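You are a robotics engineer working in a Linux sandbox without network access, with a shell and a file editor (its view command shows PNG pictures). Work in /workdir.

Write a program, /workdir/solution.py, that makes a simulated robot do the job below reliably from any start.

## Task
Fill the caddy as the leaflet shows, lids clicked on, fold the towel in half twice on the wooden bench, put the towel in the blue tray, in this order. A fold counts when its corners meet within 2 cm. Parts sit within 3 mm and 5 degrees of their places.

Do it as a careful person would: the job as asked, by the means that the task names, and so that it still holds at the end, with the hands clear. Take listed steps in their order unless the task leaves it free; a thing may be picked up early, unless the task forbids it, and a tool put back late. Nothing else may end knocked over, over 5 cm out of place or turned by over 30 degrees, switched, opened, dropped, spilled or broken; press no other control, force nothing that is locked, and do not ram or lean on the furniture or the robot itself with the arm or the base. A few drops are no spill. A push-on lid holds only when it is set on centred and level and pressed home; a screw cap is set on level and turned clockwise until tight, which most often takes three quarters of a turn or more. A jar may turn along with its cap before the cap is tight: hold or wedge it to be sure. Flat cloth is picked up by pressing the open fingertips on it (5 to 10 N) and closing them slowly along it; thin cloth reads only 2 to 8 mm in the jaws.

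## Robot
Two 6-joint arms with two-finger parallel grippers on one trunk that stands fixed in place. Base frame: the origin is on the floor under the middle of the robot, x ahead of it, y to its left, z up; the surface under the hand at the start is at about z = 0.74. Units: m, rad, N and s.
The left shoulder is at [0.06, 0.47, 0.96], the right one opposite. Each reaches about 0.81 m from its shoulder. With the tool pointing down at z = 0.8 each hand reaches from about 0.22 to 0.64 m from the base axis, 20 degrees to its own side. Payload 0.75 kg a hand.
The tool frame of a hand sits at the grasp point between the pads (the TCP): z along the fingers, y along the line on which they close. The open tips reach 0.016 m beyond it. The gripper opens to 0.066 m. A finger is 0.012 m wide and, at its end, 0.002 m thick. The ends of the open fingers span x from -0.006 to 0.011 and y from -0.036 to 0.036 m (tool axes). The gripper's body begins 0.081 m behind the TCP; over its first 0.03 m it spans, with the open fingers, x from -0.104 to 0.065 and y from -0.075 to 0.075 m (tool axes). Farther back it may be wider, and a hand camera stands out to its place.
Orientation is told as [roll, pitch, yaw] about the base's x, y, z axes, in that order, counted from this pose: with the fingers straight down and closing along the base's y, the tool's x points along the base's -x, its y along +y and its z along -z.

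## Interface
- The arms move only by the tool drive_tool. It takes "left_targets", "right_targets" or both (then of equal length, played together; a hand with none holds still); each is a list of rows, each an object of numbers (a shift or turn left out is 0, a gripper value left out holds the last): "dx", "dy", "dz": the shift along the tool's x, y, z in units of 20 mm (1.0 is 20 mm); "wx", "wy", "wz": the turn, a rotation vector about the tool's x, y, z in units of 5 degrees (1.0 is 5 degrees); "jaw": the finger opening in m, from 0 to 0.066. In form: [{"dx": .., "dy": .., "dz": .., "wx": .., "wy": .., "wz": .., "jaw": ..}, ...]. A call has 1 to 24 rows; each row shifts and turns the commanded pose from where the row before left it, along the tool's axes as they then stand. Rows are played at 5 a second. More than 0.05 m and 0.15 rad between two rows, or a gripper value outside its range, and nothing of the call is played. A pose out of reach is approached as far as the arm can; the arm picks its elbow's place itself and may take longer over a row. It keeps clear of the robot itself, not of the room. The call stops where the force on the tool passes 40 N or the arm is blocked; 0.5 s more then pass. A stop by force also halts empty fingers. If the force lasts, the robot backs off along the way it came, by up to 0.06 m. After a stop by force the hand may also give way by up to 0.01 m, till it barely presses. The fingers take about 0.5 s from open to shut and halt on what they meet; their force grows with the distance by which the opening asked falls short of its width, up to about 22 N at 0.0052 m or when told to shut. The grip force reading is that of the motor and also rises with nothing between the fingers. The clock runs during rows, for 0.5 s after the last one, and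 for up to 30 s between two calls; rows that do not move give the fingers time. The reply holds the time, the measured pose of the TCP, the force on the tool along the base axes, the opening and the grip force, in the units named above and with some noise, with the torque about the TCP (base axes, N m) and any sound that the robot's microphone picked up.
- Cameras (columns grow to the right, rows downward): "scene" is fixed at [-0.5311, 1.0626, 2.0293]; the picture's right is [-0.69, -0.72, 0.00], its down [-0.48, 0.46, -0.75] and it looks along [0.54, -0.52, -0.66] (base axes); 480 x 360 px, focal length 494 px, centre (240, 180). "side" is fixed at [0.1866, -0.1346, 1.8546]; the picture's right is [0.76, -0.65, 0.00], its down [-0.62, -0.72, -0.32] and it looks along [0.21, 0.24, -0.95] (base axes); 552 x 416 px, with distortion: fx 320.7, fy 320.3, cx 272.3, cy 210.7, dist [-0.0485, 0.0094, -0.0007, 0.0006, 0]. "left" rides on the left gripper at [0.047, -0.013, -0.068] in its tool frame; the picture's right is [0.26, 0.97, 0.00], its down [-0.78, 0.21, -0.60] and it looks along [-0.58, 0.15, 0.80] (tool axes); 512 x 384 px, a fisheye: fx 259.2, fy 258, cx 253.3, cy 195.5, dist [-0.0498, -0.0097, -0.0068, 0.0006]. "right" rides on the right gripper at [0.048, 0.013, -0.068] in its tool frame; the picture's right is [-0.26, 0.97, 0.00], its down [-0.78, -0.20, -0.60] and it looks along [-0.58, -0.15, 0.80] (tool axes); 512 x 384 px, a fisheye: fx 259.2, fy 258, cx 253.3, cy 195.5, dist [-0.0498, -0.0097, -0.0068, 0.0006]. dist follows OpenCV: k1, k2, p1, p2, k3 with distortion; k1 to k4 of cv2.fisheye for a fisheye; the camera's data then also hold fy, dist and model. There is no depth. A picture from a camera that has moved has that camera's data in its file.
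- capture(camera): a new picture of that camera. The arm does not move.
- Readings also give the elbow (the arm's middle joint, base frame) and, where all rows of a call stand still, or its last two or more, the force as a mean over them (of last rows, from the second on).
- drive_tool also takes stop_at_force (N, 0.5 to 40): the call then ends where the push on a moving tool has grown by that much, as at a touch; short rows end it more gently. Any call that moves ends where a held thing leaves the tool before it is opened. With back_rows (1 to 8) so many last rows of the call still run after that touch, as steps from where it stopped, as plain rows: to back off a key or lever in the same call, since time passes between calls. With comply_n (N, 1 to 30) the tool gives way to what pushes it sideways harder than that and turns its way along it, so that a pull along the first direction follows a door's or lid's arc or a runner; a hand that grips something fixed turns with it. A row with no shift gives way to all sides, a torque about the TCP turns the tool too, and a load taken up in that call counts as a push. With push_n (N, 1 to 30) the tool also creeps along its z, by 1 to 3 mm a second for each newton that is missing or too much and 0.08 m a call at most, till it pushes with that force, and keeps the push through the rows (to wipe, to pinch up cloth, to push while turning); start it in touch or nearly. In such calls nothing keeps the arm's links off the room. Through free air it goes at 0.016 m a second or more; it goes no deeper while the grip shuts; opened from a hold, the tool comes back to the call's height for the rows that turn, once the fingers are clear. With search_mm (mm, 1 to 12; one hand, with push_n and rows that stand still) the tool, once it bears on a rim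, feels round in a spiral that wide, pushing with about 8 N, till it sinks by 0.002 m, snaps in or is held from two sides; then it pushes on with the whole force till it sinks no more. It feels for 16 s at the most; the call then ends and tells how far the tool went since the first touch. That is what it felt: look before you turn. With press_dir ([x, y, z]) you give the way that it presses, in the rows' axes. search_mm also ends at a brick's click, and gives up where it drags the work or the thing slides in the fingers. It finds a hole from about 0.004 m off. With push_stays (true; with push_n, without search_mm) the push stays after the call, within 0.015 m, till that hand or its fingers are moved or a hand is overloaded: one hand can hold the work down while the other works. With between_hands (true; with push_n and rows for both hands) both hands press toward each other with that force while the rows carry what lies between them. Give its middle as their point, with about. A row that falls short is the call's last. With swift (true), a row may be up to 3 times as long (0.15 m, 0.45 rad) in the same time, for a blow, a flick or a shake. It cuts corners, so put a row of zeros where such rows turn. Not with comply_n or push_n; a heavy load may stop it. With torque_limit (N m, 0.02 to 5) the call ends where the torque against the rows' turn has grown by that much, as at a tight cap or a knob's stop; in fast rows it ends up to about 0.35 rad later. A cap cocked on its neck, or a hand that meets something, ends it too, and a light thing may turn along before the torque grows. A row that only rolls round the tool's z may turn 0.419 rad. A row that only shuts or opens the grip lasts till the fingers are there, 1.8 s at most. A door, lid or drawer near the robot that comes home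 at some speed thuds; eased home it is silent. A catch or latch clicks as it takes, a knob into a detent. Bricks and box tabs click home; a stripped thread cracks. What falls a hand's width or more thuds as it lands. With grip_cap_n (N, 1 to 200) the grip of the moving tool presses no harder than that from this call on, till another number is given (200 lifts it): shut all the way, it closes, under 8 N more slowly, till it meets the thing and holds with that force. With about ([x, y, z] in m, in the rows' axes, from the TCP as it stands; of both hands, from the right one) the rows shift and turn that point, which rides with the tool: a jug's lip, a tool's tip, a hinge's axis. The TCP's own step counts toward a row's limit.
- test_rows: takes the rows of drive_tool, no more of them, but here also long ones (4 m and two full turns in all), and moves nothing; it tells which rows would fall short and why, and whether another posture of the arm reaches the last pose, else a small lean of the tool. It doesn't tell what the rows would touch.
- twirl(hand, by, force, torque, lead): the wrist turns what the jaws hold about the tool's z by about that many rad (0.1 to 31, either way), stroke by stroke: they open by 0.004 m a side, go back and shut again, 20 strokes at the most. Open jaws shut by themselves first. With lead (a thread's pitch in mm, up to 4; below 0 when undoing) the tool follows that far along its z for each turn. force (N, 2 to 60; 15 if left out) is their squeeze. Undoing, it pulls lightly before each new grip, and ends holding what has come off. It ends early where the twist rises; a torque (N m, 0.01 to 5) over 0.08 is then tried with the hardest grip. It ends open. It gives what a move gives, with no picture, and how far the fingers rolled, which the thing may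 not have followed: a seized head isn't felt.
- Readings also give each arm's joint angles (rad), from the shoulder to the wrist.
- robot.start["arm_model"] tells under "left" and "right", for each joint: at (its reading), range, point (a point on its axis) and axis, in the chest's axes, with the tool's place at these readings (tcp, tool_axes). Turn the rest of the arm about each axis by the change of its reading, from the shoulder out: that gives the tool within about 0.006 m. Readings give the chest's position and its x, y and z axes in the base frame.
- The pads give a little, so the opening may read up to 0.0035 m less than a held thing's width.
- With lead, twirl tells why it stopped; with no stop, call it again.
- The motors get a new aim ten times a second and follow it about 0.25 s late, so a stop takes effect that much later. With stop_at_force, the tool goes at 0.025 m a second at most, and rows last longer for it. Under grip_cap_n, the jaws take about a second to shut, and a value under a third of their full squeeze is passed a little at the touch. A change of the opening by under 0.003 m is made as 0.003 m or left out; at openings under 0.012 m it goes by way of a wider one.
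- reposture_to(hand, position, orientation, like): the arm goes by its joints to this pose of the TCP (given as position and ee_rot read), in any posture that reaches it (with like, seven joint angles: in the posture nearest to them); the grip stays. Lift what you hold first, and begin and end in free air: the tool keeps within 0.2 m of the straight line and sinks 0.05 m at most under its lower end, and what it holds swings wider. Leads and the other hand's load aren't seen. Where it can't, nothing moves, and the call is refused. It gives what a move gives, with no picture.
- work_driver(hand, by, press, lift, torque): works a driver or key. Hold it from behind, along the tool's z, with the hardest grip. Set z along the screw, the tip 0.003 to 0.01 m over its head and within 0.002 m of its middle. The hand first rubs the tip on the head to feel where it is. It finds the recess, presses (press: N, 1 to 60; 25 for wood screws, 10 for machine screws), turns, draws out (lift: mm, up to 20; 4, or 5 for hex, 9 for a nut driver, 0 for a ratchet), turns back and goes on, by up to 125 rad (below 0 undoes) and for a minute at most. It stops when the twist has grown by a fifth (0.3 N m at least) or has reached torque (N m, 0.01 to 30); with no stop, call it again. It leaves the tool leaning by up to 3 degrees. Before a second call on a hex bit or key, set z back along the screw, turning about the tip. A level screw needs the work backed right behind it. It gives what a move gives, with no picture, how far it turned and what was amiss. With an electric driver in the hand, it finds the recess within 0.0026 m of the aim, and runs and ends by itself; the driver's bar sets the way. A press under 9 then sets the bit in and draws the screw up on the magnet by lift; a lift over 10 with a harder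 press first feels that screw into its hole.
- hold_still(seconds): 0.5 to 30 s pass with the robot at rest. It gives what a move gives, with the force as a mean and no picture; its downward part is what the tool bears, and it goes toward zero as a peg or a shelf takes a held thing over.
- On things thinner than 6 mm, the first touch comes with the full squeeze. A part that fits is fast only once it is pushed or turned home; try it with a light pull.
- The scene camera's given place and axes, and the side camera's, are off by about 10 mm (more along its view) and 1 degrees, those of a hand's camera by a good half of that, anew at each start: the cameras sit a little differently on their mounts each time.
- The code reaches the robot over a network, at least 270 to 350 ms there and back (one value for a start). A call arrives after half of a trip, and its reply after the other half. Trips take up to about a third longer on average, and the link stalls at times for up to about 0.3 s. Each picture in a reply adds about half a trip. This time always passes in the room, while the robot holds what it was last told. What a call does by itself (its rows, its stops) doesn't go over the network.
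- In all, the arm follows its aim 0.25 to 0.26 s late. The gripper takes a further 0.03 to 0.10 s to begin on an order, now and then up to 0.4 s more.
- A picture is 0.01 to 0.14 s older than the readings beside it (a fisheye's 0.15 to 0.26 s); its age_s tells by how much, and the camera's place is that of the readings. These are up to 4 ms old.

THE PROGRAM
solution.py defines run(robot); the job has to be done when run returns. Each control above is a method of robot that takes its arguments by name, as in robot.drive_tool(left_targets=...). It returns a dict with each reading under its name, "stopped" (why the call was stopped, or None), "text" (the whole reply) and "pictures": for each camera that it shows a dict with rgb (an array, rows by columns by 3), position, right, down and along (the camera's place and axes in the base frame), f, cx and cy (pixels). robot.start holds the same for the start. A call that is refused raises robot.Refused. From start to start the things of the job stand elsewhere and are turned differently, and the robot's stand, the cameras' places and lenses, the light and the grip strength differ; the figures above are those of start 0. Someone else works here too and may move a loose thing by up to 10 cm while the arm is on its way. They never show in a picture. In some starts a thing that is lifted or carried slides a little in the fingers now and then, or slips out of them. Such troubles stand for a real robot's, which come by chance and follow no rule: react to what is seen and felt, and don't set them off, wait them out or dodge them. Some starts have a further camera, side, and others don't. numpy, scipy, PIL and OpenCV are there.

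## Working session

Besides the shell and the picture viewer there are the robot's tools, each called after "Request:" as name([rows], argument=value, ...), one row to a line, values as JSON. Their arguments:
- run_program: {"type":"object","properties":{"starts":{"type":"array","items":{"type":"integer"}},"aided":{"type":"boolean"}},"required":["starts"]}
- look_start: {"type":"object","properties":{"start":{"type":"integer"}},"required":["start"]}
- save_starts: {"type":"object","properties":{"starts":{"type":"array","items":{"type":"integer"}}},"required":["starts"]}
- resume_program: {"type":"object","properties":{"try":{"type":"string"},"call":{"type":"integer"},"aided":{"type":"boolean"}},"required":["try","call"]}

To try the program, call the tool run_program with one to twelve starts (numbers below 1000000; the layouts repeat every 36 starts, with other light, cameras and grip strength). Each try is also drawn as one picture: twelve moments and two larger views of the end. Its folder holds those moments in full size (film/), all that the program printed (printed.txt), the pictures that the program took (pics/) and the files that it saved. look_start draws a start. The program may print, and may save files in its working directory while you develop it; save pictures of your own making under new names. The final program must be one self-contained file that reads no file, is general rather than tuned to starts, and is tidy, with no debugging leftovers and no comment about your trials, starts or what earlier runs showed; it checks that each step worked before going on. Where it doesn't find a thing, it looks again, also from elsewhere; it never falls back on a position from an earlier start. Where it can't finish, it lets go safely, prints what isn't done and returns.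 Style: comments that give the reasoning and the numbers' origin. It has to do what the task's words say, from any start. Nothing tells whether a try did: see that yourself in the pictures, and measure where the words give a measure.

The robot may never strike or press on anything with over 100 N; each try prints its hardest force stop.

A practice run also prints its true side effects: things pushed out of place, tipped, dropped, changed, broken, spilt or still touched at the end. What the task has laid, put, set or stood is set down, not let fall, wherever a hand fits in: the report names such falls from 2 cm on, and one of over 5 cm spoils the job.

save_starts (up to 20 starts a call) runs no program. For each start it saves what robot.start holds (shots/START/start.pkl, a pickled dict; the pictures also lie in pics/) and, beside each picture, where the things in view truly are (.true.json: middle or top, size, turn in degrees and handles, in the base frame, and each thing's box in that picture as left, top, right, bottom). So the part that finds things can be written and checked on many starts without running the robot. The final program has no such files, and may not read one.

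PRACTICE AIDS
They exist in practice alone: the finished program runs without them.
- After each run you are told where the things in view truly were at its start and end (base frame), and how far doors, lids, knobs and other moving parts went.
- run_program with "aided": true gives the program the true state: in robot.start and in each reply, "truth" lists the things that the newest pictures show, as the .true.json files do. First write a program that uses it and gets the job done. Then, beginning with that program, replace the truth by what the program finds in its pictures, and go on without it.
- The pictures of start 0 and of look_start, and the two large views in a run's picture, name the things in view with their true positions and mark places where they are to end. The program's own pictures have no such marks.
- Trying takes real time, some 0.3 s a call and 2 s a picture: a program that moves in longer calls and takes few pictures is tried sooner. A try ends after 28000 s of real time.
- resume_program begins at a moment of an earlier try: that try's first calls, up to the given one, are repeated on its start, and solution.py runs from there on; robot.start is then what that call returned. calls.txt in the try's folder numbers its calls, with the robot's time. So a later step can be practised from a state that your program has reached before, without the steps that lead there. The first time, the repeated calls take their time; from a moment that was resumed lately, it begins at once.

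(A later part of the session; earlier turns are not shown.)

View /workdir/view/s.png

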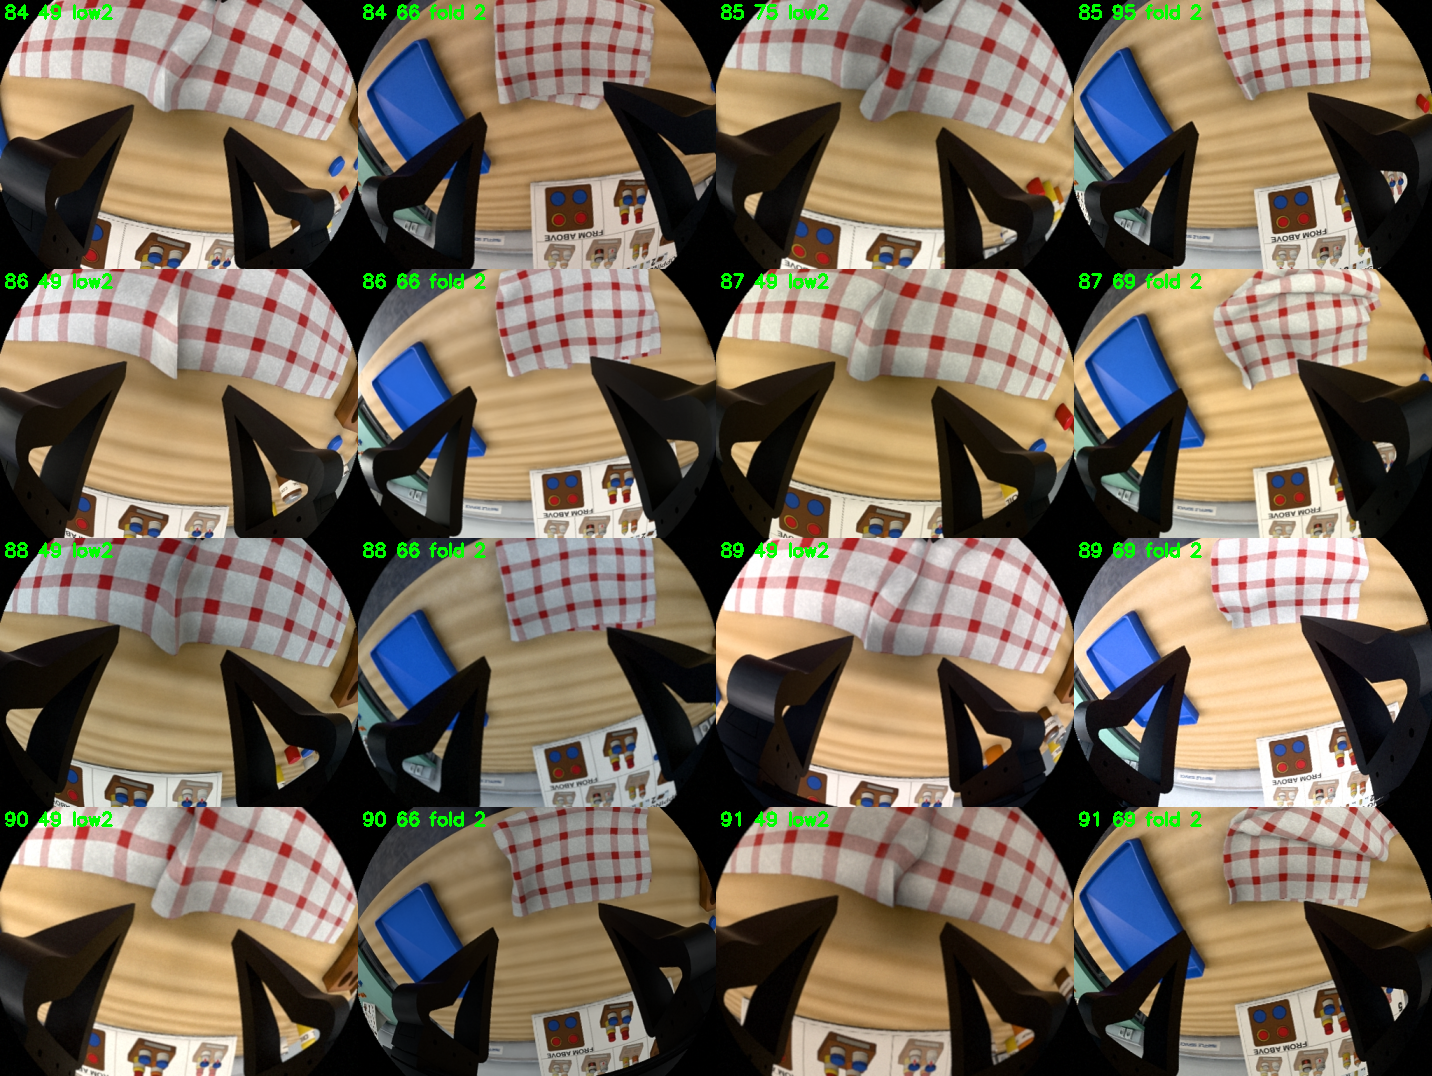

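```bash
cd /workdir; wc -l src/*.py; cat src/f_cloth.py src/g_towel.py
```

```text
  515 src/a_base.py
  107 src/b_calib.py
  261 src/c_shapes.py
   70 src/d_find.py
  102 src/e_clothsee.py
  129 src/f_cloth.py
  192 src/g_towel.py
  507 src/h_caddy.py
   36 src/i_run.py
 1919 total


# ---------------------------------------------------------------- handling cloth

PINCH = 0.040       # opening for a pinch from above: the pleat is then deep enough to hold
EDGE_PINCH = 0.055  # opening for a pinch at an edge; with less, the corners flop over when it is laid down
CLOTH_PUSH = 9.0    # newtons on the fingertips
AHEAD = np.array([1.0, 0.0, 0.0])


def tips_at(point, axes):
    """The pose that has the fingertips at this point."""
    return point - axes[:, 2] * TIP, axes


def holding(arm, tips, axes):
    """The pose that has the fingertips at this point, leaned as little as the arm's reach allows."""
    return tips_at(tips, arm.leaned(tips + UP * TIP, axes))


def holds_cloth(*arms):
    return all(arm.opening > 0.0008 for arm in arms)    # a layer reads 1 mm


def release_cloth(rig, arms):
    """Opens a little, so that the fingers don't spread the cloth, and draws them out along their length."""
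    rig.grip(arms, [0.024] * 3)
    rig.play({arm: arm.path((arm.goal[0] - arm.goal[1][:, 2] * 0.06, None), step=0.012, rest=0) for arm in arms})


def pinch(rig, places, width, slide=None, push=CLOTH_PUSH):
    """Presses the open fingertips on the cloth and shuts them slowly. places: arm -> (tips' point, axes).

    With slide, the hand moves that way as it shuts, so that one finger stays put and the other sweeps to it.
    True if every hand has cloth after a short lift; else they let go.
    """
    arms = list(places)

    def above(arm, height):
        point, axes = places[arm]
        return tips_at(at_height(point, BENCH_Z + height), axes)

    for height, step in ((0.02, 0.015), (0.016, 0.01)):
        rig.play({arm: arm.path(above(arm, height), step=step, jaw=width) for arm in arms})
    rig.play({arm: arm.path(above(arm, 0), step=0.005, rest=0) + [(*above(arm, 0), width, push / 2)] * 2
              for arm in arms}, free=False)
    # The cloth's thickness and the height's error are now in the reading: push on from there.
    poses = {arm: (at_height(arm.goal[0], arm.position[2]), arm.goal[1]) for arm in arms}
    for arm in arms: show(rig,arm,'touch')  #D
    rig.play({arm: [(*poses[arm], width, push)] for arm in arms}, free=False)

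    def row(arm, jaw, force):
        return poses[arm][0] + (0 if slide is None else slide * (width - jaw) / 2), poses[arm][1], jaw, force

    jaws = [*np.arange(width - 0.0035, 0, -0.0035), 0, 0, 0]    # smaller steps than 3 mm are left out
    for _ in range(3):      # cloth that shifts between the pads can stop the call
        if rig.play({arm: [row(arm, jaw, push) for jaw in jaws] for arm in arms}, free=False):
            break
        jaws = [jaw for jaw in jaws if jaw < max(arm.opening for arm in arms)] + [0]
    for arm in arms: show(rig,arm,'shut')  #D
    rig.play({arm: [row(arm, 0, push / 2)] + arm.path((row(arm, 0, 0)[0] + UP * 0.02, None), step=0.007)
              for arm in arms})
    if holds_cloth(*arms):
        return True
    rig.play({arm: arm.path(above(arm, 0.008), step=0.01) for arm in arms})
    release_cloth(rig, arms)
    return False


def pinch_edge(rig, arm, point, outward, width, tilt, gap):
    """Takes all layers at the edge near this point: one fingertip starts on the bench and sweeps them to the other.

    The tilt makes up for the layers under the inner fingertip. Returns where the edge lay,
    or None if it wasn't there or wasn't caught.
    """
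    ahead = np.cross(outward, UP)
    ahead *= np.sign(ahead[0])
    axes = turn(np.cross(UP, outward) * tilt) @ tool_axes(angle_of(ahead))
    axes = arm.leaned(at_height(point - outward * width, BENCH_Z + TIP), axes, ahead)
    rig.move(arm, tips_at(at_height(point + outward * (gap - width / 2), BENCH_Z + 0.05), axes), jaw=width, rest=2)
    rig.robot.tag='hover'  #D
    end = cloth_end(rig.look(arm), at_height(point, BENCH_Z + 0.002), outward, 0.0)
    print('edge',end)  #D
    if end is None:
        return None
    point = point + outward * end
    return point if pinch(rig, {arm: (point + outward * (gap - width / 2), axes)}, width, -outward, 8.0) else None


def lay_down(rig, ends, way, hanging, lean):
    """Lays hanging cloth flat, so that it trails along that way. ends: arm -> (where the tips end, upright axes).

    The hem first meets the ground at a shallow angle, so that every layer trails the same way;
    then the hands sink no faster than they draw, which keeps the cloth from piling up.
    """
    def pose(arm, back, height, share=0.0):
        end, axes = ends[arm]
        return holding(arm, at_height(end + way * back, BENCH_Z + height), turn(np.cross(way, UP) * lean * share) @ axes)

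    rig.play({arm: arm.path(pose(arm, hanging + 0.06, hanging + 0.03), step=0.015, rest=6) for arm in ends})
    paths = {}
    for arm in ends:
        stops = [arm.goal, pose(arm, hanging - 0.03, hanging - 0.025), pose(arm, 0.05, 0.045, 0.4), pose(arm, 0, 0.012, 1)]
        paths[arm] = [row for a, b, count in zip(stops, stops[1:], (8, 11, 5)) for row in between(a, b, count, 0.0)]
    rig.play(paths)
    snap(rig,'laid',*ends)  #D
    release_cloth(rig, list(ends))


def stroke(rig, arm, start, shift, ground, push=4.0):
    """Draws the top layer along by this shift with the shut fingertips."""
    axes = arm.leaned(at_height(start + shift, ground + TIP), TOOL_DOWN)
    above = tips_at(at_height(start, ground + 0.02), axes)
    rig.move(arm, (above[0] + UP * 0.04, axes), above, step=0.015, jaw=0.004)
    rig.move(arm, (above[0] - UP * 0.004, axes))
    low = above[0] - UP * 0.017
    rig.play({arm: arm.path((low, axes), step=0.005, rest=0) + [(low, axes, 0.004, push)] * 2}, free=False)
    show(rig,arm,'stroke0')  #D
    first, aim = arm.position, at_height(low, arm.position[2])
    for _ in range(3):      # the arm gives under the friction, so it goes on until it has come far enough
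        left = (shift - (arm.position - first)) * [1, 1, 0]
        if np.linalg.norm(left) < 0.002:
            break
        rig.play({arm: [(aim + left * t, axes, 0.004, push) for t in (0.2, 0.4, 0.6, 0.8, 1)]}, free=False)
        aim = aim + left
        show(rig,arm,'stroke1')  #D
    here = at_height(arm.position, aim[2])
    rig.play({arm: [(here, axes, 0.004), (here + UP * 0.01, axes, 0.004), (here + UP * 0.03, axes, 0.004)]})
    print('stroke',(shift*1000).round(1),((here-first)*1000).round(1))  #D


# ---------------------------------------------------------------- folding the towel

STRIP = np.array([0.16, 0.46])      # the towel after the first fold
PACKET = np.array([0.16, 0.225])    # and after the second, which takes up some length
TRIES = 3
INSET = {'left': 0.032, 'right': 0.020}
PACKET_PINCH = 0.055
PACKET_TILT = 0.0
HEM_INSET = 0.080
EDGE_TILT = 1.5
OVERSHOOT = 0.005


def find_towel_and_tray(rig):
    """The spread towel lies in the middle of the bench and the tray on its right, give or take 0.15 m."""
    for shift in ((0, 0, 0), (0.03, 0.06, 0.05), (0, -0.05, 0.08)):
        views = survey(rig, shift)
        towel = find_patch(views, cloth_evidence, Patch(rig.bench + [-0.08, 0, 0.002], 0, TOWEL), 0.14, 15 * DEG)
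        tray = find_patch(views[1::2], tray_evidence,
                          Patch(at_height(rig.bench - [0.14, 0.365, 0], TRAY_RIM), 0, TRAY), 0.16, 30 * DEG)
        if towel and tray:
            return towel, tray
    raise Trouble(f"the {'tray' if towel else 'towel'} is nowhere to be seen")


def find_near(rig, what, arms, evidence, guess, slack, swing):
    """Finds a patch from where the hands are, or else from higher up. Returns it and the views."""
    for rise in (0.0, 0.07, 0.07):
        if rise:
            rig.play({arm: arm.path(holding(arm, arm.goal[0] + UP * rise, arm.goal[1]), rest=2) for arm in arms})
        views = {arm: rig.look(arm) for arm in arms}
        patch = find_patch(list(views.values()), evidence, guess, slack, swing)
        if patch:
            return patch, views
        slack, swing = slack + 0.06, swing + 9 * DEG
    raise Trouble(f'the {what} is nowhere to be seen')


def hem_axes(arm, bearing):
    """The fingers close along the towel's short side; the left hand leans away from the caddy beside it."""
    return tool_axes(bearing - arm.side * 90 * DEG, 15 * DEG if arm.side > 0 else 0.0, bearing + 90 * DEG)


def pinch_midline(rig, towel):
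    """Takes the towel halfway along both short sides. Returns the two points, or None."""
    ahead, across = towel.ways
    points = {arm: towel.middle + across * arm.side * (TOWEL[1] / 2 - INSET[arm.name]) for arm in rig.arms}
    axes = {arm: hem_axes(arm, towel.bearing) for arm in rig.arms}
    # From high up a hand sees both long edges; from low down it sees to the millimetre where it is on the checks.
    rig.play({arm: arm.path(holding(arm, at_height(points[arm], 0.97), tool_axes(towel.bearing - arm.side * 90 * DEG)),
                            rest=2) for arm in rig.arms})
    rig.robot.tag='high'  #D
    high = {arm: rig.look(arm) for arm in rig.arms}
    there = find_patch(list(high.values()), cloth_evidence, towel, 0.06, 3 * DEG)
    print('towel shift',there and there.middle-towel.middle,there and (there.bearing-towel.bearing)/DEG)  #D
    if there is None or np.linalg.norm(there.middle - towel.middle) > 0.025:     # it has been moved
        return None
    middles = {arm: halfway(high[arm], points[arm], ahead, TOWEL[0]) for arm in rig.arms}
    if all(middle is None for middle in middles.values()):
        return None
    points = {arm: either(middles[arm], points[arm]) for arm in rig.arms}
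    rig.play({arm: arm.path(holding(arm, at_height(points[arm], 0.815), axes[arm]), jaw=PINCH, rest=2)
              for arm in rig.arms})
    rig.robot.tag='low'  #D
    points = {arm: either(same_spot(high[arm], points[arm], rig.look(arm)), points[arm]) for arm in rig.arms}
    return points if pinch(rig, {arm: (points[arm], axes[arm]) for arm in rig.arms}, PINCH) else None


def strip_place(towel, tray, caddy):
    """The middle of the first fold: level with the tray, no nearer than the hands can lean, and with
    room for a finger between the strip's ends and the tray and the caddy, as far as these leave any."""
    right = tray.grid(0.01)[..., 1].max() + 0.03 + TOWEL[1] / 2
    left = surfaces([caddy])[:, 1].min() - 0.02 - TOWEL[1] / 2
    y = np.clip(towel.middle[1], right, left) if right < left else max(0.4 * left + 0.6 * right, right - 0.012)
    return np.array([max(0.31, tray.middle[0] - 0.09), y, BENCH_Z])


def first_fold(rig, caddy):
    """Lifts the towel by its midline, so that the halves hang together, and lays it down with the fold nearest."""
    for _ in range(TRIES):
        towel, tray = find_towel_and_tray(rig)
        log_towel(rig,'start')  #D
        points = pinch_midline(rig, towel)
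        if points:
            rig.play({arm: arm.path(holding(arm, at_height(points[arm], 0.905), hem_axes(arm, towel.bearing)),
                                    step=0.015, rest=0) for arm in rig.arms})
            break
        rig.play({arm: arm.path(holding(arm, at_height(arm.goal[0], 0.97), arm.goal[1])) for arm in rig.arms})
    else:
        raise Trouble('the towel cannot be picked up')
    half = np.linalg.norm(points[rig.left] - points[rig.right]) / 2 - 0.002
    fold = strip_place(towel, tray, caddy)
    lay_down(rig, {arm: (fold + [0, arm.side * half, 0], hem_axes(arm, 0.0)) for arm in rig.arms}, AHEAD, 0.14, 25 * DEG)
    rig.play({arm: arm.path(holding(arm, fold + [0.02, arm.side * 0.17, 0.19], TOOL_DOWN), jaw=OPEN, rest=2)
              for arm in rig.arms})
    log_towel(rig,'fold 1')  #D
    return Patch(fold + [0.055, 0, 0.002], 0, STRIP), tray


def second_fold(rig, strip, tray):
    """The right hand takes the strip's right end and lays it on the left one, corner on corner."""
    left, right = rig.arms
    inset, gap = HEM_INSET, 0.004   # taken midway between hem and fold; nearer the hem, the end comes to lie askew
    for _ in range(TRIES):
        rig.robot.tag='strip'  #D
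        strip, views = find_near(rig, 'folded towel', rig.arms, cloth_evidence, strip, 0.05, 9 * DEG)
        ahead, across = strip.ways
        corners = {arm: strip.middle + ahead * STRIP[0] / 2 + across * arm.side * STRIP[1] / 2 for arm in rig.arms}
        corners = {arm: either(cloth_corner(views[arm], corner, ahead, across * arm.side), corner)
                   for arm, corner in corners.items()}
        across = unit(corners[left] - corners[right])
        ahead = np.cross(across, UP)
        rig.move(left, (np.array([corners[left][0] - 0.12, 0.22, 0.95]), tool_axes(-30 * DEG)))
        edge = pinch_edge(rig, right, corners[right] - ahead * inset, -across, EDGE_PINCH, EDGE_TILT * DEG, gap)
        print('two jaw',right.opening)  #D
        if edge is not None:
            break
        rig.move(right, holding(right, at_height(strip.middle - across * 0.17 - ahead * 0.035, 0.93), TOOL_DOWN), jaw=OPEN)
    else:
        raise Trouble("the towel's end cannot be picked up")
    axes = tool_axes(angle_of(ahead))

    def tips(point, z):
        return holding(right, at_height(point, z), axes)

    # The right hand doesn't reach the left end, so it first draws the strip along to beside the tray.
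    held = edge + across * (EDGE_PINCH - gap)
    drawn = max(0.0, corners[left][1] - (tray.middle[1] + TRAY[1] / 2 + PACKET[1] + 0.04))
    snap(rig,'held',right)  #D
    rig.move(right, (at_height(held - across * 0.04, 0.80), axes), (at_height(held - across * (drawn - 0.12), 0.985), axes),
             step=0.012, rest=2)
    snap(rig,'up')  #D
    if not holds_cloth(right):
        raise Trouble('the towel slipped out of the fingers')
    corner = corners[left] - across * drawn
    rig.move(left, holding(left, at_height(corner - ahead * 0.10 + across * 0.05, 0.90), tool_axes(-30 * DEG)), rest=2)
    rig.robot.tag='static'  #D
    corner = either(cloth_corner(rig.look(left), corner, ahead, across, 0.06), corner)
    rig.move(left, (np.array([0.33, 0.30, 0.98]), tool_axes(-30 * DEG)))
    offset = ahead * (inset - 0.004) + across * (EDGE_PINCH - OVERSHOOT)    # from the fingertips to the held corner
    rig.move(right, tips(corner - offset - across * 0.20, 0.95), tips(corner - offset - across * 0.12, 0.90),
             step=0.012, rest=2)
    # The right hand's own view has the same error as its reach.
    corner = either(cloth_corner(rig.look(right), corner, ahead, across, 0.02), corner)
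    end = corner - offset
    rig.move(right, tips(end - across * 0.04, 0.82), tips(end, 0.758), step=0.012, rest=2)
    snap(rig,'laid',right)  #D
    rig.grip([right], [0.01, 0.02, 0.03, 0.03])
    rig.move(right, tips(end + across * 0.01, 0.754), tips(end + across * 0.06, 0.754), step=0.01, rest=0)   # smooths it
    packet = Patch(corner - across * PACKET[1] / 2 - ahead * PACKET[0] / 2, angle_of(ahead), PACKET)
    rig.move(right, (right.goal[0] + UP * 0.06, None), tips(packet.middle - ahead * 0.04, 0.93), jaw=0.03, rest=0)
    rig.move(right, right.goal, jaw=OPEN, rest=2)
    snap(rig,'fold 2')  #D
    return packet


def put_in_tray(rig, packet, tray):
    """Draws the towel over the tray's rim by its last fold. Hanging free, its layers would fan out."""
    right, gap = rig.right, 0.006
    for _ in range(TRIES):
        rig.robot.tag='packet'  #D
        packet, views = find_near(rig, 'folded towel', [right], cloth_evidence, packet, 0.07, 12 * DEG)
        ahead, across = packet.ways
        length = either(cloth_end(views[right], packet.middle, across, PACKET[1] / 2), PACKET[1] / 2)
        rig.move(right, holding(right, at_height(tray.middle + [-0.06, 0.06, 0], 0.95), TOOL_DOWN), rest=2)
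        rig.robot.tag='tray'  #D
        tray, _ = find_near(rig, 'tray', [right], tray_evidence, tray, 0.11, 12 * DEG)
        edge = pinch_edge(rig, right, packet.middle - across * PACKET[1] / 2, -across, PACKET_PINCH, PACKET_TILT * DEG, gap)
        if edge is not None:
            break
        rig.move(right, holding(right, at_height(packet.middle - ahead * 0.04, 0.93), TOOL_DOWN), jaw=OPEN, rest=2)
    else:
        raise Trouble('the folded towel cannot be picked up')
    held = edge + across * (PACKET_PINCH - gap)
    trailing = (packet.middle - held) @ across + length
    print('four jaw',right.opening,'trail',trailing); snap(rig,'held',right)  #D
    line = tray.middle + tray.ways[0] * np.clip((held - tray.middle) @ tray.ways[0], -0.03, 0.03)

    def tips(point, z, bearing=tray.bearing):
        return holding(right, at_height(point, z), tool_axes(bearing))

    # The open end has to drop in clear of the left wall, which is 0.103 m from the middle.
    end = 0.103 - 0.014 - trailing
    rig.move(right, tips(held - across * 0.015, 0.79, packet.bearing), tips(held - across * 0.06, 0.84, packet.bearing),
             tips(line + tray.ways[1] * 0.02, 0.84), tips(line + tray.ways[1] * end, TRAY_FLOOR + 0.033), step=0.012)
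    snap(rig,'across',right)  #D
    rig.move(right, tips(line + tray.ways[1] * max(end + 0.005, -0.08), TRAY_FLOOR + 0.016), step=0.008)
    release_cloth(rig, [right])
    rig.move(right, (at_height(tray.middle - AHEAD * 0.09, 0.93), TOOL_DOWN), jaw=OPEN, rest=2)
    snap(rig,'in tray',right)  #D
```

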